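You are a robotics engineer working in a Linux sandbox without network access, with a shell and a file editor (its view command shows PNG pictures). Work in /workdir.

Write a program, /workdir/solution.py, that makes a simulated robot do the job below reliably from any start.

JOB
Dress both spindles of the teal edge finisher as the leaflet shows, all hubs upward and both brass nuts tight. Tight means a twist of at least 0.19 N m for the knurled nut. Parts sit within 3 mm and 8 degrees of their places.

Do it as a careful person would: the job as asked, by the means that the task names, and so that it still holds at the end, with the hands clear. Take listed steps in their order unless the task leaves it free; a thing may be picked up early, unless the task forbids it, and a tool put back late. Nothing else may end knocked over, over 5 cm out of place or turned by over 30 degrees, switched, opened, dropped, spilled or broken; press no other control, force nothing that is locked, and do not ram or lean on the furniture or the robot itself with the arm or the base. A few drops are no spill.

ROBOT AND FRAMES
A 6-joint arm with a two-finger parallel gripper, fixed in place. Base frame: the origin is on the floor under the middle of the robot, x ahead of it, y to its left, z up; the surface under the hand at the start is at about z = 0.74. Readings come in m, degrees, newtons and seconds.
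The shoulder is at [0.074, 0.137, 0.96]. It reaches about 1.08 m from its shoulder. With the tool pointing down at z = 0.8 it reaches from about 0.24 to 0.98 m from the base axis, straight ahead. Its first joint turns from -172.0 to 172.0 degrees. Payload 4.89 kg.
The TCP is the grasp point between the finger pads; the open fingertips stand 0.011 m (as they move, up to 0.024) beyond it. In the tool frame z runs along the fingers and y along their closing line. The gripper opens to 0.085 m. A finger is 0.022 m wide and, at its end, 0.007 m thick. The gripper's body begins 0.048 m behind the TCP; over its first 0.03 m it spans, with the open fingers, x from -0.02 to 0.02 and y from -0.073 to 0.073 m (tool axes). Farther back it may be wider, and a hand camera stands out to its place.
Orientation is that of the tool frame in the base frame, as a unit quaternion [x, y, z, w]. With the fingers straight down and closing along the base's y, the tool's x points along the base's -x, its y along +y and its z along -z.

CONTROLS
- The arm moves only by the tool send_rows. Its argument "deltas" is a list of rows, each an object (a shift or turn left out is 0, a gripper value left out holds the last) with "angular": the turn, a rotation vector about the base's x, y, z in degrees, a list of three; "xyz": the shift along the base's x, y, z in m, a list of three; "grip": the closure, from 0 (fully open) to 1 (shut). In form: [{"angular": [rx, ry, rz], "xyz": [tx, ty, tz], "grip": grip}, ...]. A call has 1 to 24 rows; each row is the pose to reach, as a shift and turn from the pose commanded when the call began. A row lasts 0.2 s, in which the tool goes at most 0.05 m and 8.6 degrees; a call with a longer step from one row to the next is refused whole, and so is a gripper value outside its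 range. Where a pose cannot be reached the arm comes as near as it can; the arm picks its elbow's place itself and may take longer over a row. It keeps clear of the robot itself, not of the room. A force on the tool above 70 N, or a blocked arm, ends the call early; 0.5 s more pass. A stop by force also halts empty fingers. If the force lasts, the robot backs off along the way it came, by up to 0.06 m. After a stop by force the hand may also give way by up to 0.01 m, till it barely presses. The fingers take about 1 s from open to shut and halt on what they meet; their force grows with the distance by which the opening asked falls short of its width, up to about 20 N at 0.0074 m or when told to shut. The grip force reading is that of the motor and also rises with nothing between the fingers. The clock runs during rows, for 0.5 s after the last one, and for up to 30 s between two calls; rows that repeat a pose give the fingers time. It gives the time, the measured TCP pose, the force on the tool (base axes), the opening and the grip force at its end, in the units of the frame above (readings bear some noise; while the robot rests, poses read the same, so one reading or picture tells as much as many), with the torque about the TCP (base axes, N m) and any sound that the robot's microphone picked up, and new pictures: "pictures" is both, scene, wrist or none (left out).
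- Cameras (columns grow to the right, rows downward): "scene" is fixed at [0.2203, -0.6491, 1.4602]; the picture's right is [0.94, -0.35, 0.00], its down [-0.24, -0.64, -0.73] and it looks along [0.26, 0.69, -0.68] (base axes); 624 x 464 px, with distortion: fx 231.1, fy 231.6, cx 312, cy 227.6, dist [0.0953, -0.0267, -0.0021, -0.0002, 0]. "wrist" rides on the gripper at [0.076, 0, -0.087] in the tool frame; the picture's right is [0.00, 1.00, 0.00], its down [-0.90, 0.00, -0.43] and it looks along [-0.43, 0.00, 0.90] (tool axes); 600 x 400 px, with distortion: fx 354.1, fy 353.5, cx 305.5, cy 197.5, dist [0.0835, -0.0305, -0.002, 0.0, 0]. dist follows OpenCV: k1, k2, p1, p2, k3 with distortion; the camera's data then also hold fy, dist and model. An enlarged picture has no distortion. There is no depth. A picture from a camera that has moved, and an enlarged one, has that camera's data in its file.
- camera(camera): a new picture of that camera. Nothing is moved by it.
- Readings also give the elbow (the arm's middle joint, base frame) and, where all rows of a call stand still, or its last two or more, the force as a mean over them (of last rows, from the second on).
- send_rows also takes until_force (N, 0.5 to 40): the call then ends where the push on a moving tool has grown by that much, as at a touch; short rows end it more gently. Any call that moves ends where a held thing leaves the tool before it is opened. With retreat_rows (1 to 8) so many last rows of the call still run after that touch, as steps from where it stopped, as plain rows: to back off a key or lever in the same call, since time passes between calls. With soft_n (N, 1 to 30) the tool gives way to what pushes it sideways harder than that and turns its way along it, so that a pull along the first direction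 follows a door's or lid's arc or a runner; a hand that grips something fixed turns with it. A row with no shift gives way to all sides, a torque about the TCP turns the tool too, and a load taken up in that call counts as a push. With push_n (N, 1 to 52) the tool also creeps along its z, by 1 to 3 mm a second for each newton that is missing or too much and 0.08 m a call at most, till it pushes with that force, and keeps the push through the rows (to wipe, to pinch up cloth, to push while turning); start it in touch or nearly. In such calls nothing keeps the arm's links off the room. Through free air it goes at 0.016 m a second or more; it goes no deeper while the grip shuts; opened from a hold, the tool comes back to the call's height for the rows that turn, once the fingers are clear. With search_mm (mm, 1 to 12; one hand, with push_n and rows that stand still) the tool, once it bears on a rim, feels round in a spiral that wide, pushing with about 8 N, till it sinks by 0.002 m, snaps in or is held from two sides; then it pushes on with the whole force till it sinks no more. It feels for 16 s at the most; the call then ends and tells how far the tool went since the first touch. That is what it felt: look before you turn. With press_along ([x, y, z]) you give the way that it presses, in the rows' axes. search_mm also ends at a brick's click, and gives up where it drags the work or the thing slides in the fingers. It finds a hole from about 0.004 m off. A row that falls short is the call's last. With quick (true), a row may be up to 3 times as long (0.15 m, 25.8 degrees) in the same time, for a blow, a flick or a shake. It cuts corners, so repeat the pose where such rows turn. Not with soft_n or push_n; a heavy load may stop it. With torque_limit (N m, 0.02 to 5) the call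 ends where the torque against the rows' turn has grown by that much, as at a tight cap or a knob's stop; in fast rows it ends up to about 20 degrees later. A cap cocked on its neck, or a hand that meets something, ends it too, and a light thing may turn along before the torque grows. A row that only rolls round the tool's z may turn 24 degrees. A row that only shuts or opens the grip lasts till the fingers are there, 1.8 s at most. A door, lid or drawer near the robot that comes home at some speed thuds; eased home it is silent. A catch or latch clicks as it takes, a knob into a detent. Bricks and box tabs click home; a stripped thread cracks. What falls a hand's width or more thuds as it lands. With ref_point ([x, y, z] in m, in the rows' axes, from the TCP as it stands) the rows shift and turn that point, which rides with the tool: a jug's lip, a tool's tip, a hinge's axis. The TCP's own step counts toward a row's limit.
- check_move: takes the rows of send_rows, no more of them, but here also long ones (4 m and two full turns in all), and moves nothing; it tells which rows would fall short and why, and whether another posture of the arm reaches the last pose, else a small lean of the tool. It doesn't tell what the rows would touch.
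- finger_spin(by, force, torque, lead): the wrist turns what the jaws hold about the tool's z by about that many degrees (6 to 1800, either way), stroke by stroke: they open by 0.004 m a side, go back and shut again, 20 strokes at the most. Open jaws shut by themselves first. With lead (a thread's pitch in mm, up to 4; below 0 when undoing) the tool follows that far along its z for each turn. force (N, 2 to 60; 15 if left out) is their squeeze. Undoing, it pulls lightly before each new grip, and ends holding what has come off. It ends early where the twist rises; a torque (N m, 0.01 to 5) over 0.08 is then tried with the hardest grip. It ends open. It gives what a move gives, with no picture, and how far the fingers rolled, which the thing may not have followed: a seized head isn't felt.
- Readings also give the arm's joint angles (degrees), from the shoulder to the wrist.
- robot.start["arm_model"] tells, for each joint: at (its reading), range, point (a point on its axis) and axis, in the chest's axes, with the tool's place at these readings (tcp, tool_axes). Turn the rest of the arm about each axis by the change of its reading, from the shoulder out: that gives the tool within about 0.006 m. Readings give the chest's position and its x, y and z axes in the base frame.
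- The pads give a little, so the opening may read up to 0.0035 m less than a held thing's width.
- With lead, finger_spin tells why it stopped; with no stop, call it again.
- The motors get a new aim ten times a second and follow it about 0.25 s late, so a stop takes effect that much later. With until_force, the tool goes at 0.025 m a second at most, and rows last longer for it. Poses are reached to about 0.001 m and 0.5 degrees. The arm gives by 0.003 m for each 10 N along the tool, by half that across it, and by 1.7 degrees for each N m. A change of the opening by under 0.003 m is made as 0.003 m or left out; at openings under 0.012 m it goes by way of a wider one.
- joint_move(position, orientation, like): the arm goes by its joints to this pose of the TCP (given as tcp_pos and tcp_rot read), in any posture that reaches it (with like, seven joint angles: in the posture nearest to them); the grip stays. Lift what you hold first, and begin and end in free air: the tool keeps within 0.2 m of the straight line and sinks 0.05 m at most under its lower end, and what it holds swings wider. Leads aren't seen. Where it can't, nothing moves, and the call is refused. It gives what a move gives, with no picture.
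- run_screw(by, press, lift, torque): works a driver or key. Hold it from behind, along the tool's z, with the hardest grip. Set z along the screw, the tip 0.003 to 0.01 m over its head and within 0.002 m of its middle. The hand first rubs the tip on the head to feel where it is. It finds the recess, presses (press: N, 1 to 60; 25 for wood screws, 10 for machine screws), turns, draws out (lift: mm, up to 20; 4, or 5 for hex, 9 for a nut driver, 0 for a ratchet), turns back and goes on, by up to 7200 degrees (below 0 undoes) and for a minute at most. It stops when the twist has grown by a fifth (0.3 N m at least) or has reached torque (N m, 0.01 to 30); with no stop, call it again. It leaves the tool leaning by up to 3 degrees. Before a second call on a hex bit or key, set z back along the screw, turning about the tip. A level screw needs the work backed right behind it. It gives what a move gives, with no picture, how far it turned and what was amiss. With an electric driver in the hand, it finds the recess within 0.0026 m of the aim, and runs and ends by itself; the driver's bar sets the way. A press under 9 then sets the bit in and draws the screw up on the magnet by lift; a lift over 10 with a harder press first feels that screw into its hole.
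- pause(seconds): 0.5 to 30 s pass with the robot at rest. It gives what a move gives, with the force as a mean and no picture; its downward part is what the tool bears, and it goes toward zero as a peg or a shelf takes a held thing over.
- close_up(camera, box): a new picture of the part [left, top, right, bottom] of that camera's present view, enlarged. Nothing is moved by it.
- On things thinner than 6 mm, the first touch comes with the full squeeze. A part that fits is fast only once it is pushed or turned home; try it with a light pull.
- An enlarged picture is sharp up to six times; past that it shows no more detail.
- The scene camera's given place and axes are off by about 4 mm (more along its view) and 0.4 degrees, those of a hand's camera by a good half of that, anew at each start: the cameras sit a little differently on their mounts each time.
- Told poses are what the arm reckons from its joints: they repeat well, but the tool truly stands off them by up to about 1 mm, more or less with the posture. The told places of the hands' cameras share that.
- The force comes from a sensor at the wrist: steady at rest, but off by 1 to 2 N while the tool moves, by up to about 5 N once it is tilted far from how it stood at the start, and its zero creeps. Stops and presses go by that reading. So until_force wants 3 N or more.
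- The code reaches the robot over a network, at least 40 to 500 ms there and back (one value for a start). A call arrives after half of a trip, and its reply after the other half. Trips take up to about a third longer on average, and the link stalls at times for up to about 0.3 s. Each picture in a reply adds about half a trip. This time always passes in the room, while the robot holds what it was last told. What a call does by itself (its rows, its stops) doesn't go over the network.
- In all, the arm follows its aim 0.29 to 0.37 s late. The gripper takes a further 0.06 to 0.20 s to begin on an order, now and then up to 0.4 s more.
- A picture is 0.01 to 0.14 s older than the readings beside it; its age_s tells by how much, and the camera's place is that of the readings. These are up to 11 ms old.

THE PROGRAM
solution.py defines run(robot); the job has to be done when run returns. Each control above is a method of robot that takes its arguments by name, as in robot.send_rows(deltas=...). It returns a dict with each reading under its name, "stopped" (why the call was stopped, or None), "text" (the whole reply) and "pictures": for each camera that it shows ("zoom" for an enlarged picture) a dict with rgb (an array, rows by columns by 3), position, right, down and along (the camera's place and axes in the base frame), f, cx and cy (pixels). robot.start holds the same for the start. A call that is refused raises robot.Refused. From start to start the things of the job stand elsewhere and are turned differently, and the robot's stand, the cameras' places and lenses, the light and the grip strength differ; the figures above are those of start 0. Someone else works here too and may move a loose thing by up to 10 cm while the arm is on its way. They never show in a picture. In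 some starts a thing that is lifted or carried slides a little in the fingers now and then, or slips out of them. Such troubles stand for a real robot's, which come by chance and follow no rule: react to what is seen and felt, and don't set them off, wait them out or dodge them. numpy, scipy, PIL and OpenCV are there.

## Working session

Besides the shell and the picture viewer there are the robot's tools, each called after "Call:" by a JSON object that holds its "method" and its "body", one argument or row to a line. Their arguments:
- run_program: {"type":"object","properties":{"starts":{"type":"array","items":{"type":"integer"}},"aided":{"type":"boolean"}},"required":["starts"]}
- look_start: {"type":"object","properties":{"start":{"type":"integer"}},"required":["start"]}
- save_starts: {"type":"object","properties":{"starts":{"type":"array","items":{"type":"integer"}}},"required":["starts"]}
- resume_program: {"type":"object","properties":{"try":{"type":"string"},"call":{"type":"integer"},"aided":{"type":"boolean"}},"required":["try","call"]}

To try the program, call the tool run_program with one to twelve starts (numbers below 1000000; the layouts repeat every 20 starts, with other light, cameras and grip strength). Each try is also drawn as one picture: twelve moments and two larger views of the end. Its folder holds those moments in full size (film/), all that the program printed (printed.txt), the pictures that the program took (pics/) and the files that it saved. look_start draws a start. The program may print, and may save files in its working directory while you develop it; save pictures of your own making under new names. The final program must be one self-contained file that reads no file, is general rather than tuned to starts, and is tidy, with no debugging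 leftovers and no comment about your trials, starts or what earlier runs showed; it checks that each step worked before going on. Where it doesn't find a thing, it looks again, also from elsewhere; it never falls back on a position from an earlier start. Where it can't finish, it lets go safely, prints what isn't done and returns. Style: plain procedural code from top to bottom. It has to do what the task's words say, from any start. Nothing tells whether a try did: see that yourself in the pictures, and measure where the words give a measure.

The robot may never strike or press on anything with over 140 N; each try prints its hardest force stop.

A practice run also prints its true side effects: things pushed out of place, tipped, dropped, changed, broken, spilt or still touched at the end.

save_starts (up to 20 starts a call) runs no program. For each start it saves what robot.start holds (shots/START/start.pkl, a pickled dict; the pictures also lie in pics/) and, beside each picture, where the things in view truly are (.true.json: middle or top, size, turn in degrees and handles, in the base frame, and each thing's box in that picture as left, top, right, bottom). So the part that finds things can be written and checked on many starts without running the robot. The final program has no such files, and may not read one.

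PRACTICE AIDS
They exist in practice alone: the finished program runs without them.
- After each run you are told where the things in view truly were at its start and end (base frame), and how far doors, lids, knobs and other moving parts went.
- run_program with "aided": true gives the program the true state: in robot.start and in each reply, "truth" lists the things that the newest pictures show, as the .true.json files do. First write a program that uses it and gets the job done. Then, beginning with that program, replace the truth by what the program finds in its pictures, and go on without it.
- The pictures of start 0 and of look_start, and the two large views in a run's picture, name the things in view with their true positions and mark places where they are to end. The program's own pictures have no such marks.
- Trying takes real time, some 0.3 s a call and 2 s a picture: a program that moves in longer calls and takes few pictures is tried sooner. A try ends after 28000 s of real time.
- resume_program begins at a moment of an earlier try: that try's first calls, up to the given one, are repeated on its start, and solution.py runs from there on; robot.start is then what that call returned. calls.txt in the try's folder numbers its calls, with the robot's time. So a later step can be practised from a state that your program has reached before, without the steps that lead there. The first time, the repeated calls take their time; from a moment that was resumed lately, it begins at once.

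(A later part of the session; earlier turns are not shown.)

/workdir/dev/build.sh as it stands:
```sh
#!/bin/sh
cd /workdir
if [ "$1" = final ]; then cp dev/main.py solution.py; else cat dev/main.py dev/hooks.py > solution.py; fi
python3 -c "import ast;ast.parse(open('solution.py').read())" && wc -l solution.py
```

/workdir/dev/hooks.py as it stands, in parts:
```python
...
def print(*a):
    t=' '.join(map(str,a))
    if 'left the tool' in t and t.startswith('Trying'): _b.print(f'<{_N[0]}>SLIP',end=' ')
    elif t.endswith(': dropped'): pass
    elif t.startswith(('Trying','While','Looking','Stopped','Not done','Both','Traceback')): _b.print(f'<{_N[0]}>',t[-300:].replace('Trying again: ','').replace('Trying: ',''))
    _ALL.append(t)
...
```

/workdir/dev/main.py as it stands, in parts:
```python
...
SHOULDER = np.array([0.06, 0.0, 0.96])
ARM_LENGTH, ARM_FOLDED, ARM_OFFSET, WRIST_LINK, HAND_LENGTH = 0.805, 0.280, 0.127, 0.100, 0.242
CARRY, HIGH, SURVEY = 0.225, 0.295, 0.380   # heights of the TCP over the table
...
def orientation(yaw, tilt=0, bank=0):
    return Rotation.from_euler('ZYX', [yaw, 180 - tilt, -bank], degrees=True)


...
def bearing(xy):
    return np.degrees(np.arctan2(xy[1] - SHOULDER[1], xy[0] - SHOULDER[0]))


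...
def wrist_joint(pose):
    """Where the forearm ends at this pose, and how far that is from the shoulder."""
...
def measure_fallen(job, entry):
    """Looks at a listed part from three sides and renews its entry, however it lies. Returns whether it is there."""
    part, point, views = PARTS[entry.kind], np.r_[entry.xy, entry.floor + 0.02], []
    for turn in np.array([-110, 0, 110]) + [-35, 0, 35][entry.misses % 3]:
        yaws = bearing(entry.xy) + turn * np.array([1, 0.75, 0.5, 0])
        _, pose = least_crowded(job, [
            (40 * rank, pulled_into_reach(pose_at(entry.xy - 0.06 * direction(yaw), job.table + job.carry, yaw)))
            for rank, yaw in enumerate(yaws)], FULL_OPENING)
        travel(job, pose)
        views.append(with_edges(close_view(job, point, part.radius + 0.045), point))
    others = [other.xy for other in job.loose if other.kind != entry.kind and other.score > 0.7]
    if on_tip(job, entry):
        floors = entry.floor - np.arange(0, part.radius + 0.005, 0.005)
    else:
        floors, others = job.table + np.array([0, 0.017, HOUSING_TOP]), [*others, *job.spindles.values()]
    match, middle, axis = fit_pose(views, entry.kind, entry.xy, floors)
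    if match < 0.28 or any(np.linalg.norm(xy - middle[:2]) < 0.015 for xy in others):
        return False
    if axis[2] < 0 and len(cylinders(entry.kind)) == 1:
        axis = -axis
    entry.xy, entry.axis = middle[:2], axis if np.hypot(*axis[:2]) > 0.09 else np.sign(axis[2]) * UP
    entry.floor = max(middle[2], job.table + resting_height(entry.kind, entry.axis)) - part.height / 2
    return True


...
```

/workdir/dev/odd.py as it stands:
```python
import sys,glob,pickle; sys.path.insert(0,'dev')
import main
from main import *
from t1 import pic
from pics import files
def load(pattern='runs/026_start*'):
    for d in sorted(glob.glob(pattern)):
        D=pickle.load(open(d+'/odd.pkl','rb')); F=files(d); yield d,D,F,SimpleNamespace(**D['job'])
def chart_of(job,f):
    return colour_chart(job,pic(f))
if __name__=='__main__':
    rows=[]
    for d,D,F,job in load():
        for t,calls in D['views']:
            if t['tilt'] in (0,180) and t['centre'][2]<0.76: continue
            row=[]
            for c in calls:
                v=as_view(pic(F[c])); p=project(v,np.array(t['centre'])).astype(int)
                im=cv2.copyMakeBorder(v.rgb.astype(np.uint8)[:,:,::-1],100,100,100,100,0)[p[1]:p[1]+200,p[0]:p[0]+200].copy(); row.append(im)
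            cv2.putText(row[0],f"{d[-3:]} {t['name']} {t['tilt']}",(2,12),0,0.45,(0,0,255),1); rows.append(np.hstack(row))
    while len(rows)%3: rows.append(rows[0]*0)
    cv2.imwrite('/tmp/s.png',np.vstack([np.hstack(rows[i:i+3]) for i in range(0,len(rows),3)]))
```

Call:
{"method": "run_program", "body": {
  "starts": [202,203,201],
  "aided": true
}}

```text
start 202: the program ran to its end; ended at 636 s after 238 calls; force stops 0; side effects: none; picture: runs/032_start202/film.png
truly, at the start (base frame, m): steel flange middle [0.575, -0.056, 0.747], turned 68.0 degrees; bristle wheel middle [0.786, 0.361, 0.755], turned 129.0 degrees; grooved burnisher middle [0.517, 0.087, 0.754], turned -159.0 degrees; steel flange middle [0.903, -0.027, 0.747], turned 87.0 degrees; cotton wheel middle [0.665, -0.432, 0.754], turned 64.0 degrees; felt wheel middle [0.866, -0.194, 0.753], turned -97.0 degrees; spacer middle [0.675, -0.262, 0.746], turned 175.0 degrees; knurled nut middle [0.624, 0.242, 0.748], turned 33.0 degrees; knurled nut middle [0.661, -0.188, 0.748], turned 173.0 degrees
truly, at the end (base frame, m): steel flange middle [0.575, -0.056, 0.747], turned 68.0 degrees; bristle wheel middle [0.786, 0.361, 0.755], turned 129.0 degrees; grooved burnisher middle [0.548, 0.09, 0.754], turned -102.0 degrees; steel flange middle [0.903, -0.027, 0.747], turned 87.0 degrees; cotton wheel middle [0.665, -0.432, 0.754], turned 64.0 degrees; felt wheel middle [0.866, -0.194, 0.753], turned -97.0 degrees; spacer middle [0.673, -0.267, 0.746], turned 33.0 degrees; knurled nut middle [0.624, 0.242, 0.748], turned 33.0 degrees; knurled nut middle [0.564, -0.195, 0.748], turned -177.0 degrees
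<58> turned nut
<71> the arm fell short of a pose
<94> turned nut
<117> righted nut
<132> turned spacer
<177> righted spacer
<192> turned burnisher
<238> righted burnisher

start 203: the program ran to its end; ended at 617 s after 233 calls; force stops 0; side effects: none; picture: runs/032_start203/film.png
truly, at the start (base frame, m): steel flange middle [0.666, 0.318, 0.747], turned -108.0 degrees; bristle wheel middle [0.785, 0.298, 0.755], turned -163.0 degrees; grooved burnisher middle [0.604, 0.152, 0.754], turned 39.0 degrees; steel flange middle [0.538, -0.311, 0.747], turned 62.0 degrees; cotton wheel middle [0.763, -0.287, 0.754], turned -15.0 degrees; felt wheel middle [0.93, -0.043, 0.753], turned 32.0 degrees; spacer middle [0.549, -0.18, 0.746], turned -146.0 degrees; knurled nut middle [0.801, 0.196, 0.748], turned 12.0 degrees; knurled nut middle [0.621, -0.144, 0.748], turned 138.0 degrees
truly, at the end (base frame, m): steel flange middle [0.666, 0.318, 0.747], turned -108.0 degrees; bristle wheel middle [0.785, 0.298, 0.755], turned -163.0 degrees; grooved burnisher middle [0.591, 0.231, 0.754], turned 45.0 degrees; steel flange middle [0.538, -0.311, 0.747], turned 62.0 degrees; cotton wheel middle [0.763, -0.287, 0.754], turned -15.0 degrees; felt wheel middle [0.93, -0.043, 0.753], turned 32.0 degrees; spacer middle [0.616, -0.211, 0.746], turned 125.0 degrees; knurled nut middle [0.598, 0.014, 0.748], turned 4.0 degrees; knurled nut middle [0.615, -0.096, 0.748], turned 138.0 degrees; leaflet middle [1.024, 0.294, 0.873], turned -90.0 degrees
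<58> turned nut
<81> righted nut
<96> turned nut
<140> righted nut
<155> turned spacer
<199> righted spacer
<214> turned burnisher
<230>SLIP

start 201: the program ran to its end; ended at 696 s after 258 calls; force stops 0; side effects: none; picture: runs/032_start201/film.png
truly, at the start (base frame, m): steel flange middle [0.544, 0.062, 0.747], turned 3.0 degrees; bristle wheel middle [0.694, 0.087, 0.755], turned -19.0 degrees; grooved burnisher middle [0.584, 0.305, 0.754], turned -106.0 degrees; steel flange middle [0.47, -0.588, 0.747], turned 153.0 degrees; cotton wheel middle [0.859, -0.47, 0.754], turned -92.0 degrees; felt wheel middle [0.382, -0.141, 0.753], turned 101.0 degrees; spacer middle [0.845, -0.329, 0.746], turned -21.0 degrees; knurled nut middle [0.362, 0.109, 0.748], turned -161.0 degrees; knurled nut middle [0.522, -0.5, 0.748], turned 139.0 degrees
truly, at the end (base frame, m): steel flange middle [0.544, 0.062, 0.747], turned 3.0 degrees; bristle wheel middle [0.694, 0.087, 0.755], turned -19.0 degrees; grooved burnisher middle [0.57, 0.206, 0.754], turned -158.0 degrees; steel flange middle [0.47, -0.588, 0.747], turned 153.0 degrees; felt wheel middle [0.382, -0.141, 0.753], turned 101.0 degrees; knurled nut middle [0.444, 0.176, 0.748], turned -166.0 degrees; knurled nut middle [0.446, -0.442, 0.748], turned 139.0 degrees; leaflet middle [0.903, 0.181, 0.873], turned -92.0 degrees
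<57> turned nut
<101> righted nut
<116> turned nut
<159> righted nut
<174> turned spacer
<199> righted spacer
<214> turned burnisher
<258> righted burnisher
```

```bash
cd /workdir && grep -v truth runs/032_start202/log.txt | cut -c1-230 | sed -n '/turned nut/,/righted/p' | head -40; grep -v truth runs/032_start203/log.txt | cut -c1-330 | tail -14
```

```text
Trying: turned nut
  [60] t=133.2 p=[0.5641, -0.1963, 0.9649] F=[0.4, 0.0, 0.3] T=[0.03, 0.04, 0.0] w=0.0851 g=0.2  
  [67] fit_pose (nut) -> (0.6978, [0.5608, -0.2105, 0.7462], [-0.0075, 0.0159, -0.9998])
  [67] measure_fallen () -> True
  [67] find_part (nut) -> {kind=nut, xy=[0.5608, -0.2105], floor=0.7394, axis=[-0.0, -0.0, -1.0], spin=0, score=2.0000, settled=False, misses=0}
  [67] plan_grasp () -> (282.0000, ([0.5491, -0.2099, 0.7637, -2.7937, 56.0, 0.0], 0.0340, 0.0460, 0.0040, [0.0, 0.0], (-62.0000, 0), False))
  [69] t=162.7 p=[0.5486, -0.2102, 0.9644] F=[1.3, -1.2, -0.8] T=[0.16, -0.01, 0.15] w=0.0461 g=0.0  
  [70] t=168.2 p=[0.5489, -0.21, 0.8469] F=[0.7, -0.3, -0.5] T=[0.06, -0.01, 0.04] w=0.0461 g=0.1  
  [71] t=171.7 p=[0.5486, -0.2097, 0.7853] F=[1.1, -1.0, -1.1] T=[0.12, -0.06, 0.12] w=0.0461 g=0.0  
Trying again: the arm fell short of a pose
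  [73] t=174.1 p=[0.5486, -0.2097, 0.7853] F=[1.0, -0.8, -1.0] T=[0.11, -0.06, 0.08] w=0.0592 g=0.0  
  [76] t=180.7 p=[0.5613, -0.2106, 0.9645] F=[0.3, -0.5, 0.4] T=[0.09, 0.04, 0.02] w=0.0851 g=0.1  
  [83] fit_pose (nut) -> (0.6899, [0.5609, -0.2106, 0.7463], [-0.0019, -0.0148, -0.9999])
  [83] measure_fallen () -> True
  [83] find_part (nut) -> {kind=nut, xy=[0.5609, -0.2106], floor=0.7394, axis=[-0.0, -0.0, -1.0], spin=0, score=2.0000, settled=False, misses=0}
  [83] plan_grasp () -> (284.5000, ([0.55, -0.215, 0.7637, 22.196, 56.0, 0.0], 0.0340, 0.0460, 0.0040, [0.0, 0.0], (-62.0000, 0), False))
  [85] t=209.4 p=[0.5505, -0.2153, 0.9645] F=[-0.3, -0.9, -0.3] T=[0.11, -0.07, 0.09] w=0.0461 g=0.1  
  [86] t=214.9 p=[0.5505, -0.2154, 0.8469] F=[0.1, -0.4, 0.7] T=[0.04, 0.09, 0.06] w=0.0461 g=0.1  
  [87] t=219.3 p=[0.5506, -0.2152, 0.7652] F=[-0.2, -0.4, -0.1] T=[0.13, -0.04, 0.06] w=0.0461 g=0.1 stopped in row 18: TOUCH 
  [88] t=221.3 p=[0.5506, -0.2152, 0.7653] F=[-0.1, -0.6, -0.6] T=[0.16, -0.12, 0.09] w=0.0339 g=27.2  
  [89] free_spots () -> ([0.556, -0.212], [0.552, -0.292], [0.52, -0.366], [0.52, -0.14], [0.78, -0.32])
  [92] t=236.7 p=[0.569, -0.229, 0.7605] F=[-1.6, 1.6, 2.0] T=[-0.15, -0.12, -0.05] w=0.0339 g=27.6 stopped in row 23: TOUCH 
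  [93] t=238.0 p=[0.569, -0.229, 0.7605] F=[-1.3, 1.4, 0.7] T=[-0.2, -0.1, -0.04] w=0.0472 g=0.1  
Trying: turned nut
  [96] t=245.2 p=[0.5559, -0.2122, 0.965] F=[0.5, -0.7, 0.2] T=[0.15, 0.05, 0.0] w=0.0851 g=0.1  
  [103] fit_pose (nut) -> (0.7679, [0.5716, -0.2309, 0.7461], [-0.0202, -0.0426, 0.9989])
  [103] measure_fallen () -> True
  [103] find_part (nut) -> {kind=nut, xy=[0.5716, -0.2309], floor=0.7394, axis=[0.0, 0.0, 1.0], spin=0, score=2.0000, settled=False, misses=0}
  [103] plan_grasp () -> (0.0000, ([0.5716, -0.2309, 0.766, -24.2887, 0.0, 0.0], 0.0340, 0.0460, 0.0080, [0.0, 0.0], (0.0000, 0), True))
  [105] t=274.1 p=[0.5722, -0.2314, 0.9646] F=[0.6, 0.1, 0.6] T=[0.0, 0.08, 0.0] w=0.0461 g=0.0  
  [106] t=279.7 p=[0.5721, -0.2311, 0.8452] F=[0.2, -0.4, 1.2] T=[0.09, 0.03, 0.01] w=0.0461 g=0.0  
  [107] t=283.8 p=[0.5718, -0.2314, 0.7658] F=[0.6, 0.0, 0.6] T=[0.04, 0.08, 0.01] w=0.0461 g=0.0  
  [108] fit_outline () -> ([0.5716, -0.2314, 0.7554, 0.0, 0.0, 0.0], 1.0000)
  [108] measure_flat () -> True
  [110] t=286.4 p=[0.5719, -0.2314, 0.766] F=[0.4, 0.0, 0.7] T=[0.02, 0.05, 0.0] w=0.0336 g=26.9  
  [111] free_spots () -> ([0.564, -0.196], [0.55, -0.276], [0.522, -0.352], [0.78, -0.32], [0.52, -0.432])
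  [114] t=298.1 p=[0.565, -0.1955, 0.766] F=[0.5, -0.2, 0.1] T=[0.06, 0.07, 0.01] w=0.0336 g=26.7  
  [115] t=299.2 p=[0.5651, -0.1956, 0.7659] F=[0.3, -0.2, 1.0] T=[0.07, 0.02, 0.01] w=0.0336 g=26.9 stopped in row 2: TOUCH 
  [116] t=300.3 p=[0.5651, -0.1955, 0.7659] F=[0.5, -0.4, 0.8] T=[0.09, 0.05, 0.01] w=0.0467 g=0.2  
Trying: righted nut
  [213] t=564.7 p=[0.6103, 0.1463, 0.7727] F=[-2.3, -1.9, 0.9] T=[0.06, -0.11, 0.17] w=0.0608 g=0.0  
Trying: turned burnisher
  [216] t=571.6 p=[0.6185, 0.1546, 0.9644] F=[1.0, -0.6, -1.0] T=[0.07, 0.16, -0.02] w=0.0853 g=0.0  
  [223] fit_pose (burnisher) -> (0.3257, [0.6185, 0.1546, 0.7626], [0.709, 0.7052, 0.0024])
  [223] measure_fallen () -> True
  [223] find_part (burnisher) -> {kind=burnisher, xy=[0.6185, 0.1546], floor=0.7496, axis=[0.709, 0.7052, 0.0024], spin=0, score=2.0000, settled=False, misses=0}
  [223] plan_grasp () -> (141.8190, ([0.6222, 0.1583, 0.7759, 45.4737, -30.0, 0.0], 0.0480, 0.0600, 0.0040, [0.0, 0.0], (56.0000, 0), False))
  [225] t=598.5 p=[0.6226, 0.1591, 0.9645] F=[3.1, 0.8, -2.4] T=[-0.24, 0.55, -0.19] w=0.0603 g=0.1  
  [226] t=604.0 p=[0.6229, 0.1588, 0.8455] F=[2.5, 1.3, -1.6] T=[-0.26, 0.44, -0.13] w=0.0603 g=0.0  
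  [227] t=607.8 p=[0.623, 0.1588, 0.7758] F=[3.1, 1.2, -2.0] T=[-0.27, 0.54, -0.15] w=0.0603 g=0.0  
  [229] t=611.0 p=[0.6231, 0.1588, 0.776] F=[2.8, 1.1, -2.2] T=[-0.28, 0.51, -0.13] w=0.0476 g=32.4  
  [230] t=613.3 p=[0.6228, 0.1591, 0.9616] F=[3.4, 1.3, -2.5] T=[-0.3, 0.61, -0.2] w=0.0068 g=1.6 stopped in row 8: the held thing left the tool; the commanded pose is now the measured one 
Trying again: stopped in row 8: the held thing left the tool; the commanded pose is now the measured one
  [232] t=616.2 p=[0.6228, 0.159, 0.9614] F=[3.3, 1.3, -2.8] T=[-0.32, 0.61, -0.19] w=0.0127 g=0.0  
```

```bash
cd /workdir && cat > dev/t18.py <<'E'
import sys,glob,re; sys.path.insert(0,'dev')
from main import *
np.set_printoptions(suppress=True)
P=[(0.5486,-0.2097,0.7853,-2.8,56,0),(0.5426,-0.0871,0.7838,10.2,56,0),(0.4292,-0.1864,0.9162,4,56,0)]
for f in glob.glob('runs/03[0-2]*/log.txt'):
    for m in re.finditer(r'plan_grasp \(\) -> \([\d.]+, \(\[([^]]*)\]',open(f).read()):
        p=eval(m[1])
        if p[4]>=39 and p not in P: P.append(p)
for p in P:
    p=np.array(p); j,d=wrist_joint(p); c=p[:3]-HAND_LENGTH*orientation(*p[3:]).apply([0,0,1])
    print(p,'joint',j.round(3),'d',round(d,3),'r',np.hypot(*(j-SHOULDER)[:2]).round(3),'turn',round(p[3]-bearing(p)))
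E
python3 dev/t18.py
```

```text
[ 0.5486 -0.2097  0.7853 -2.8    56.      0.    ] joint [ 0.306 -0.138  0.854] d 0.273 r 0.282 turn 20
[ 0.5426 -0.0871  0.7838 10.2    56.      0.    ] joint [ 0.292 -0.065  0.857] d 0.229 r 0.241 turn 20
[ 0.4292 -0.1864  0.9162  4.     56.      0.    ] joint [ 0.21  -0.104  1.033] d 0.15 r 0.182 turn 31
[  0.4166  -0.0436   0.7629 -58.2014  56.       0.    ] joint [0.232 0.127 0.837] d 0.212 r 0.214 turn -51
[  0.4199  -0.0422   0.7629 -78.2014  56.       0.    ] joint [0.281 0.146 0.88 ] d 0.245 r 0.265 turn -72
[  0.4206  -0.042    0.7629 -83.1844  56.       0.    ] joint [0.297 0.148 0.894] d 0.258 r 0.28 turn -77
[  0.508   -0.6133   0.764  -23.4067  56.       0.    ] joint [ 0.306 -0.461  0.832] d 0.523 r 0.523 turn 30
[  0.4297  -0.1823   0.764  -15.9722  56.       0.    ] joint [ 0.212 -0.055  0.835] d 0.16 r 0.162 turn 10
[ 0.4292 -0.1864  0.764   4.0281 56.      0.    ] joint [ 0.21  -0.104  0.881] d 0.153 r 0.183 turn 31
[  0.4372  -0.1744   0.764  -70.9608  56.       0.    ] joint [0.304 0.041 0.83 ] d 0.249 r 0.248 turn -46
[ 0.5923  0.2244  0.7637 43.2557 56.      0.    ] joint [0.375 0.094 0.83 ] d 0.33 r 0.329 turn 20
[ 0.6534 -0.1958  0.7637 47.7144 56.      0.    ] joint [ 0.455 -0.269  0.918] d 0.463 r 0.478 turn 66
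[ 0.5491 -0.2099  0.7637 -2.7937 56.      0.    ] joint [ 0.307 -0.138  0.833] d 0.283 r 0.283 turn 20
[ 0.55   -0.215   0.7637 22.196  56.      0.    ] joint [ 0.317 -0.204  0.882] d 0.312 r 0.328 turn 46
[  0.6725   0.1911   0.763  -33.3652  56.       0.    ] joint [0.434 0.275 0.832] d 0.465 r 0.465 turn -51
[ 0.5429 -0.0872  0.7629 10.1726 56.      0.    ] joint [ 0.292 -0.065  0.836] d 0.24 r 0.241 turn 20
[ 0.5446 -0.0913  0.7629 35.1647 56.      0.    ] joint [ 0.32  -0.128  0.892] d 0.269 r 0.289 turn 46
[ 0.5868 -0.0487  0.7639 15.1498 56.      0.    ] joint [ 0.334 -0.055  0.833] d 0.28 r 0.28 turn 20
[ 0.7677 -0.3128  0.7639  6.5895 56.      0.    ] joint [ 0.517 -0.283  0.832] d 0.538 r 0.537 turn 30
[  0.5109  -0.4958   0.7639 -22.2891  56.       0.    ] joint [ 0.303 -0.35   0.83 ] d 0.428 r 0.427 turn 25
[  0.4556  -0.4517   0.7639 -23.3104  56.       0.    ] joint [ 0.255 -0.298  0.834] d 0.356 r 0.357 turn 25
[ 0.6098 -0.1451  0.7639  5.6237 56.      0.    ] joint [ 0.358 -0.114  0.83 ] d 0.321 r 0.319 turn 20
[ 0.6054 -0.1089  0.7639  9.1201 56.      0.    ] joint [ 0.353 -0.092  0.831] d 0.308 r 0.307 turn 20
```

```bash
cd /workdir && sed -i 's/= 0.805, 0.280, 0.127/= 0.805, 0.320, 0.127/' dev/main.py && grep -h "fit_pose" runs/02[89]*/log.txt runs/03*/log.txt | sed -E 's/.*fit_pose \((.*)\) -> \(([0-9.-]+), .*, ([-0-9.]+)\]\)/\1 \2 \3/' | sort | awk '{k=$1; v=$(NF-1); z=$NF; s[k]=s[k] sprintf(" %.2f(%.1f)",v,z)} END{for(k in s) print k, s[k]}'; cat dev/t16.py
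```

```text
flange  0.50(0.9) 0.56(1.0) 0.57(1.0) 0.57(0.8) 0.59(1.0) 0.59(1.0) 0.59(1.0) 0.60(-1.0) 0.60(-1.0) 0.60(1.0) 0.61(1.0) 0.61(-1.0) 0.63(0.9) 0.63(1.0) 0.64(1.0) 0.65(-1.0) 0.65(1.0) 0.65(1.0) 0.65(1.0) 0.65(1.0) 0.66(1.0) 0.66(1.0) 0.66(1.0) 0.67(1.0) 0.69(1.0) 0.70(1.0) 0.71(-1.0) 0.72(-1.0)
spacer  0.40(-0.0) 0.48(-0.0) 0.48(1.0) 0.67(-1.0) 0.67(1.0) 0.79(-1.0) 0.79(1.0) 0.79(1.0)
nut  0.54(-1.0) 0.56(-1.0) 0.56(-1.0) 0.58(-1.0) 0.64(1.0) 0.64(1.0) 0.65(1.0) 0.65(1.0) 0.68(-1.0) 0.69(-1.0) 0.69(-1.0) 0.70(-1.0) 0.70(-1.0) 0.70(-1.0) 0.70(-1.0) 0.70(-1.0) 0.71(-1.0) 0.72(-1.0) 0.75(1.0) 0.77(1.0) 0.78(1.0) 0.78(1.0) 0.78(1.0) 0.79(1.0)
felt  0.07(-0.9) 0.07(-0.8) 0.07(-0.8) 0.07(-0.8) 0.07(-0.0) 0.07(-0.2) 0.07(-0.1) 0.07(-0.9) 0.07(-0.4) 0.07(-0.4) 0.07(-0.6) 0.07(-0.0) 0.07(-0.7) 0.07(-0.0) 0.07(-0.7) 0.07(-0.1) 0.07(-0.1) 0.07(-0.4) 0.07(-0.9) 0.07(-0.1) 0.07(-0.0) 0.07(-0.1) 0.07(-0.2) 0.07(-0.2) 0.07(-0.8) 0.07(-0.6) 0.08(-0.6) 0.08(-0.4) 0.08(-0.4) 0.08(-0.7) 0.08(-0.3) 0.08(-0.7) 0.08(-0.9) 0.08(-0.8) 0.09(-0.7) 0.09(-0.7) 0.09(-0.9) 0.09(-0.9) 0.09(-0.7) 0.09(-0.9) 0.09(-0.9) 0.09(-0.7) 0.09(-0.7) 0.09(-0.9) 0.09(-0.7) 0.10(-0.8) 0.10(-0.7) 0.10(-0.8) 0.11(-0.8) 0.11(-0.8) 0.11(-0.8) 0.11(-0.8) 0.12(-0.9) 0.12(-0.9) 0.12(-0.9) 0.12(-0.8) 0.13(-0.9) 0.13(-0.8) 0.13(-0.9) 0.13(-0.9) 0.13(-0.8) 0.13(-0.9) 0.13(-0.9) 0.13(-0.8) 0.14(-0.9) 0.14(-0.9) 0.14(-0.9) 0.14(-0.9) 0.14(-0.9) 0.14(-0.9) 0.14(-0.9) 0.14(-0.8) 0.15(-0.9) 0.15(-0.9) 0.15(-0.9) 0.16(-0.9) 0.19(-1.0) 0.30(-1.0) 0.48(0.6) 0.52(-0.8) 0.52(-0.8) 0.52(-0.8) 0.52(-0.8) 0.53(-0.8) 0.53(-0.8) 0.54(-0.8) 0.60(1.0) 0.61(-1.0) 0.62(1.0) 0.65(-1.0) 0.66(1.0) 0.67(1.0) 0.68(1.0) 0.69(1.0) 0.73(1.0) 0.74(-1.0) 0.75(1.0) 0.76(-1.0) 0.76(1.0)
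bristle  0.44(0.8) 0.46(0.8) 0.50(-1.0) 0.54(1.0) 0.59(1.0) 0.59(1.0) 0.59(0.9) 0.60(0.9)
cotton  0.38(0.0) 0.56(0.8) 0.56(-1.0) 0.60(0.7) 0.65(1.0) 0.70(-1.0) 0.73(1.0) 0.74(-1.0) 0.78(1.0)
burnisher  0.33(0.0) 0.40(-0.0) 0.41(0.0) 0.53(-1.0) 0.54(-1.0) 0.61(-1.0) 0.62(1.0) 0.64(-1.0) 0.67(1.0) 0.71(1.0) 0.72(1.0) 0.75(-1.0)
import sys,time; sys.path.insert(0,'dev')
from odd import *
from multiprocessing import Pool
from t14 import cases
def work(case):
    cv2.setNumThreads(1); d,t,xy,fs,err,table=case; t0=time.time(); k=t['name']
    views=[with_edges(corrected(as_view(pic(f)),err),np.r_[xy,table+0.02]) for f in fs]
    m,mid,ax=fit_pose(views,k,xy,table+np.array([0,0.017,0.05]))
    g=np.mgrid[-2:3,-2:3,-6:7].reshape(3,-1).T*0.001
    other=edge_match(views,k,mid+g,-ax).max()
    return f"{d} {k:14s} true {t['tilt']:4d} est {np.degrees(np.arccos(ax[2])):6.1f} score {m:.2f} flipped {other:.2f} err {np.round(1000*(mid-t['centre']))} {time.time()-t0:.0f}s"
if __name__=='__main__':
    for t in Pool(2).map(work,list(cases()),1): print(t)
```

```bash
cd /workdir && sed -i 's/if match < 0.28 or any/if match < 0.26 or any/' dev/main.py && dev/build.sh
```

```text
1212 solution.py
```

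Call:
{"method": "run_program", "body": {
  "starts": [300,301,302,303,304,305,306,307,308,309]
}}

```text
start 300: the program ran to its end; ended at 834 s after 247 calls; force stops 0; side effects: none; picture: runs/033_start300/film.png
truly, at the start (base frame, m): steel flange middle [0.669, 0.329, 0.747], turned 99.0 degrees; bristle wheel middle [0.792, 0.291, 0.755], turned 97.0 degrees; grooved burnisher middle [0.508, 0.22, 0.754], turned -126.0 degrees; steel flange middle [0.862, 0.051, 0.747], turned 63.0 degrees; cotton wheel middle [0.509, -0.079, 0.754], turned 144.0 degrees; felt wheel middle [0.64, -0.257, 0.753], turned 19.0 degrees; spacer middle [0.839, -0.142, 0.746], turned -151.0 degrees; knurled nut middle [0.774, 0.468, 0.748], turned -72.0 degrees; knurled nut middle [0.57, 0.051, 0.748], turned 68.0 degrees
truly, at the end (base frame, m): bristle wheel middle [0.717, 0.125, 0.831], turned 90.0 degrees; grooved burnisher middle [0.717, 0.125, 0.86], turned -150.0 degrees; cotton wheel middle [0.717, -0.025, 0.83], turned 150.0 degrees; felt wheel middle [0.717, -0.025, 0.857], turned 30.0 degrees; spacer middle [0.717, -0.025, 0.876], turned -150.0 degrees; knurled nut middle [0.717, -0.025, 0.891], turned -98.0 degrees; knurled nut middle [0.717, 0.125, 0.882], turned 82.0 degrees
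<247> Both spindles are dressed and both nuts are tight.

start 301: the program ran to its end; ended at 903 s after 264 calls; force stops 0; side effects: none; picture: runs/033_start301/film.png
truly, at the start (base frame, m): steel flange middle [0.544, 0.062, 0.747], turned 3.0 degrees; bristle wheel middle [0.694, 0.087, 0.755], turned -19.0 degrees; grooved burnisher middle [0.584, 0.305, 0.754], turned -106.0 degrees; steel flange middle [0.47, -0.588, 0.747], turned 153.0 degrees; cotton wheel middle [0.859, -0.47, 0.754], turned -92.0 degrees; felt wheel middle [0.382, -0.141, 0.753], turned 101.0 degrees; spacer middle [0.845, -0.329, 0.746], turned -21.0 degrees; knurled nut middle [0.362, 0.109, 0.748], turned -161.0 degrees; knurled nut middle [0.522, -0.5, 0.748], turned 139.0 degrees
truly, at the end (base frame, m): bristle wheel middle [0.617, -0.075, 0.831], turned -30.0 degrees; grooved burnisher middle [0.617, -0.075, 0.86], turned -150.0 degrees; cotton wheel middle [0.617, -0.225, 0.83], turned -90.0 degrees; felt wheel middle [0.617, -0.225, 0.857], turned 90.0 degrees; spacer middle [0.617, -0.225, 0.876], turned -30.0 degrees; knurled nut middle [0.617, -0.225, 0.891], turned 168.0 degrees; knurled nut middle [0.617, -0.075, 0.882], turned -171.0 degrees
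<264> Both spindles are dressed and both nuts are tight.

start 302: the program ran to its end; ended at 836 s after 247 calls; force stops 0; side effects: none; picture: runs/033_start302/film.png
truly, at the start (base frame, m): steel flange middle [0.575, -0.056, 0.747], turned 68.0 degrees; bristle wheel middle [0.786, 0.361, 0.755], turned 129.0 degrees; grooved burnisher middle [0.517, 0.087, 0.754], turned -159.0 degrees; steel flange middle [0.903, -0.027, 0.747], turned 87.0 degrees; cotton wheel middle [0.665, -0.432, 0.754], turned 64.0 degrees; felt wheel middle [0.866, -0.194, 0.753], turned -97.0 degrees; spacer middle [0.675, -0.262, 0.746], turned 175.0 degrees; knurled nut middle [0.624, 0.242, 0.748], turned 33.0 degrees; knurled nut middle [0.661, -0.188, 0.748], turned 173.0 degrees
truly, at the end (base frame, m): bristle wheel middle [0.717, 0.075, 0.831], turned 90.0 degrees; grooved burnisher middle [0.717, 0.075, 0.86], turned -150.0 degrees; cotton wheel middle [0.717, -0.075, 0.83], turned 90.0 degrees; felt wheel middle [0.717, -0.076, 0.857], turned -90.0 degrees; spacer middle [0.717, -0.076, 0.876], turned -151.0 degrees; knurled nut middle [0.717, -0.075, 0.891], turned 15.0 degrees; knurled nut middle [0.717, 0.075, 0.882], turned 118.0 degrees
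<247> Both spindles are dressed and both nuts are tight.

start 303: the program ran to its end; ended at 850 s after 247 calls; force stops 0; side effects: none; picture: runs/033_start303/film.png
truly, at the start (base frame, m): steel flange middle [0.666, 0.318, 0.747], turned -108.0 degrees; bristle wheel middle [0.785, 0.298, 0.755], turned -163.0 degrees; grooved burnisher middle [0.604, 0.152, 0.754], turned 39.0 degrees; steel flange middle [0.538, -0.311, 0.747], turned 62.0 degrees; cotton wheel middle [0.763, -0.286, 0.754], turned -15.0 degrees; felt wheel middle [0.93, -0.042, 0.753], turned 32.0 degrees; spacer middle [0.549, -0.18, 0.746], turned -146.0 degrees; knurled nut middle [0.801, 0.197, 0.748], turned 12.0 degrees; knurled nut middle [0.621, -0.144, 0.748], turned 138.0 degrees
truly, at the end (base frame, m): bristle wheel middle [0.767, 0.025, 0.831], turned 150.0 degrees; grooved burnisher middle [0.767, 0.025, 0.86], turned 30.0 degrees; cotton wheel middle [0.767, -0.125, 0.83], turned -30.0 degrees; felt wheel middle [0.767, -0.125, 0.857], turned 30.0 degrees; spacer middle [0.767, -0.125, 0.876], turned -150.0 degrees; knurled nut middle [0.767, 0.025, 0.882], turned 10.0 degrees; knurled nut middle [0.767, -0.125, 0.891], turned 152.0 degrees
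<247> Both spindles are dressed and both nuts are tight.

start 304: the program ran to its end; ended at 1027 s after 334 calls; force stops 0; side effects: none; picture: runs/033_start304/film.png
truly, at the start (base frame, m): steel flange middle [0.853, 0.039, 0.747], turned -133.0 degrees; bristle wheel middle [0.508, 0.052, 0.755], turned -110.0 degrees; grooved burnisher middle [0.721, 0.368, 0.754], turned 173.0 degrees; steel flange middle [0.557, -0.08, 0.747], turned -66.0 degrees; cotton wheel middle [0.827, -0.466, 0.754], turned -38.0 degrees; felt wheel middle [0.872, -0.137, 0.753], turned 179.0 degrees; spacer middle [0.512, -0.322, 0.746], turned -79.0 degrees; knurled nut middle [0.635, 0.228, 0.748], turned -114.0 degrees; knurled nut middle [0.599, -0.17, 0.748], turned -164.0 degrees
truly, at the end (base frame, m): bristle wheel middle [0.717, 0.075, 0.831], turned -90.0 degrees; grooved burnisher middle [0.717, 0.075, 0.86], turned 150.0 degrees; cotton wheel middle [0.717, -0.075, 0.83], turned -30.0 degrees; felt wheel middle [0.717, -0.075, 0.857], turned -150.0 degrees; spacer middle [0.717, -0.075, 0.876], turned -30.0 degrees; knurled nut middle [0.717, -0.075, 0.891], turned -133.0 degrees; knurled nut middle [0.717, 0.075, 0.882], turned -129.0 degrees
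<59>SLIP <74> the flange is not between the fingers
<165>SLIP <334> Both spindles are dressed and both nuts are tight.

start 305: the program ran to its end; ended at 830 s after 270 calls; force stops 0; side effects: none; picture: runs/033_start305/film.png
truly, at the start (base frame, m): steel flange middle [0.564, -0.042, 0.747], turned -102.0 degrees; bristle wheel middle [0.635, 0.374, 0.755], turned -43.0 degrees; grooved burnisher middle [0.589, 0.085, 0.754], turned -46.0 degrees; steel flange middle [0.918, -0.014, 0.747], turned -45.0 degrees; cotton wheel middle [0.572, -0.189, 0.754], turned 97.0 degrees; felt wheel middle [0.881, -0.208, 0.753], turned -14.0 degrees; spacer middle [0.609, -0.429, 0.746], turned -163.0 degrees; knurled nut middle [0.767, 0.445, 0.748], turned -168.0 degrees; knurled nut middle [0.699, -0.267, 0.748], turned 121.0 degrees
truly, at the end (base frame, m): bristle wheel middle [0.767, 0.075, 0.831], turned -90.0 degrees; grooved burnisher middle [0.767, 0.075, 0.86], turned -30.0 degrees; cotton wheel middle [0.767, -0.075, 0.83], turned 90.0 degrees; felt wheel middle [0.767, -0.075, 0.857], turned -30.0 degrees; spacer middle [0.767, -0.075, 0.876], turned -152.0 degrees; knurled nut middle [0.767, 0.075, 0.882], turned 172.0 degrees; knurled nut middle [0.767, -0.075, 0.891], turned 147.0 degrees
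<117> the burnisher is not between the fingers
<270> Both spindles are dressed and both nuts are tight.

start 306: the program ran to its end; ended at 841 s after 263 calls; force stops 0; side effects: none; picture: runs/033_start306/film.png
truly, at the start (base frame, m): steel flange middle [0.643, -0.08, 0.747], turned -24.0 degrees; bristle wheel middle [0.865, 0.102, 0.755], turned 28.0 degrees; grooved burnisher middle [0.702, 0.122, 0.754], turned 145.0 degrees; steel flange middle [0.983, -0.215, 0.747], turned 140.0 degrees; cotton wheel middle [0.705, -0.518, 0.754], turned 160.0 degrees; felt wheel middle [0.637, -0.367, 0.753], turned 71.0 degrees; spacer middle [0.594, -0.21, 0.746], turned 38.0 degrees; knurled nut middle [0.833, 0.263, 0.748], turned -146.0 degrees; knurled nut middle [0.53, -0.388, 0.748], turned -62.0 degrees
truly, at the end (base frame, m): bristle wheel middle [0.767, -0.075, 0.831], turned 30.0 degrees; grooved burnisher middle [0.767, -0.075, 0.86], turned 150.0 degrees; cotton wheel middle [0.767, -0.225, 0.83], turned -150.0 degrees; felt wheel middle [0.767, -0.225, 0.857], turned 90.0 degrees; spacer middle [0.767, -0.225, 0.876], turned 30.0 degrees; knurled nut middle [0.767, -0.075, 0.882], turned -161.0 degrees; knurled nut middle [0.767, -0.225, 0.891], turned -36.0 degrees
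<263> Both spindles are dressed and both nuts are tight.

start 307: the program ran to its end; ended at 1320 s after 415 calls; force stops 0; side effects: none; picture: runs/033_start307/film.png
truly, at the start (base frame, m): steel flange middle [0.818, 0.384, 0.747], turned 138.0 degrees; bristle wheel middle [0.792, 0.26, 0.755], turned -33.0 degrees; grooved burnisher middle [0.643, 0.17, 0.754], turned 122.0 degrees; steel flange middle [0.653, 0.026, 0.747], turned 125.0 degrees; cotton wheel middle [0.957, -0.488, 0.754], turned 90.0 degrees; felt wheel middle [0.99, -0.177, 0.753], turned 34.0 degrees; spacer middle [0.734, -0.511, 0.746], turned 66.0 degrees; knurled nut middle [0.785, 0.146, 0.748], turned 171.0 degrees; knurled nut middle [0.909, -0.08, 0.748], turned -82.0 degrees
truly, at the end (base frame, m): bristle wheel middle [0.817, 0.025, 0.831], turned -30.0 degrees; grooved burnisher middle [0.817, 0.025, 0.86], turned 90.0 degrees; cotton wheel middle [0.817, -0.125, 0.83], turned 90.0 degrees; felt wheel middle [0.817, -0.125, 0.857], turned 30.0 degrees; spacer middle [0.817, -0.126, 0.876], turned -30.0 degrees; knurled nut middle [0.817, -0.125, 0.891], turned -129.0 degrees; knurled nut middle [0.817, 0.025, 0.882], turned -77.0 degrees
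<146>SLIP <190>SLIP <312>SLIP <415> Both spindles are dressed and both nuts are tight.

start 308: the program ran to its end; ended at 1308 s after 452 calls; force stops 0; side effects: none; picture: runs/033_start308/film.png
truly, at the start (base frame, m): steel flange middle [0.798, 0.188, 0.747], turned 94.0 degrees; bristle wheel middle [0.603, 0.019, 0.755], turned -61.0 degrees; grooved burnisher middle [0.772, 0.315, 0.754], turned -44.0 degrees; steel flange middle [0.911, -0.525, 0.747], turned -11.0 degrees; cotton wheel middle [0.963, -0.325, 0.754], turned -59.0 degrees; felt wheel middle [0.569, -0.405, 0.753], turned 118.0 degrees; spacer middle [0.763, -0.374, 0.746], turned 87.0 degrees; knurled nut middle [0.701, -0.175, 0.748], turned -68.0 degrees; knurled nut middle [0.706, -0.251, 0.748], turned 137.0 degrees
truly, at the end (base frame, m): bristle wheel middle [0.817, -0.026, 0.831], turned -90.0 degrees; grooved burnisher middle [0.817, -0.025, 0.86], turned -91.0 degrees; cotton wheel middle [0.817, -0.175, 0.83], turned -30.0 degrees; felt wheel middle [0.817, -0.175, 0.857], turned 150.0 degrees; spacer middle [0.817, -0.175, 0.876], turned 90.0 degrees; knurled nut middle [0.817, -0.025, 0.882], turned -52.0 degrees; knurled nut middle [0.817, -0.175, 0.891], turned 150.0 degrees; leaflet middle [1.007, 0.139, 0.873], turned -82.0 degrees
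<54>SLIP <118>SLIP <353>SLIP <396>SLIP <452> Both spindles are dressed and both nuts are tight.

start 309: the program ran to its end; ended at 942 s after 287 calls; force stops 0; side effects: none; picture: runs/033_start309/film.png
truly, at the start (base frame, m): steel flange middle [0.586, -0.079, 0.747], turned 6.0 degrees; bristle wheel middle [0.589, 0.106, 0.755], turned 162.0 degrees; grooved burnisher middle [0.71, 0.09, 0.754], turned -39.0 degrees; steel flange middle [0.582, -0.438, 0.747], turned -97.0 degrees; cotton wheel middle [0.587, -0.209, 0.754], turned -9.0 degrees; felt wheel middle [0.779, -0.593, 0.753], turned 110.0 degrees; spacer middle [0.52, -0.355, 0.746], turned -162.0 degrees; knurled nut middle [0.719, 0.178, 0.748], turned 51.0 degrees; knurled nut middle [0.8, -0.327, 0.748], turned -83.0 degrees
truly, at the end (base frame, m): bristle wheel middle [0.717, -0.075, 0.831], turned 149.0 degrees; grooved burnisher middle [0.717, -0.075, 0.86], turned -30.0 degrees; cotton wheel middle [0.717, -0.225, 0.83], turned -30.0 degrees; felt wheel middle [0.717, -0.225, 0.857], turned 150.0 degrees; spacer middle [0.717, -0.225, 0.876], turned -151.0 degrees; knurled nut middle [0.717, -0.225, 0.891], turned 30.0 degrees; knurled nut middle [0.717, -0.075, 0.882], turned -73.0 degrees
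<222> the nut is not between the fingers
<287> Both spindles are dressed and both nuts are tight.
```

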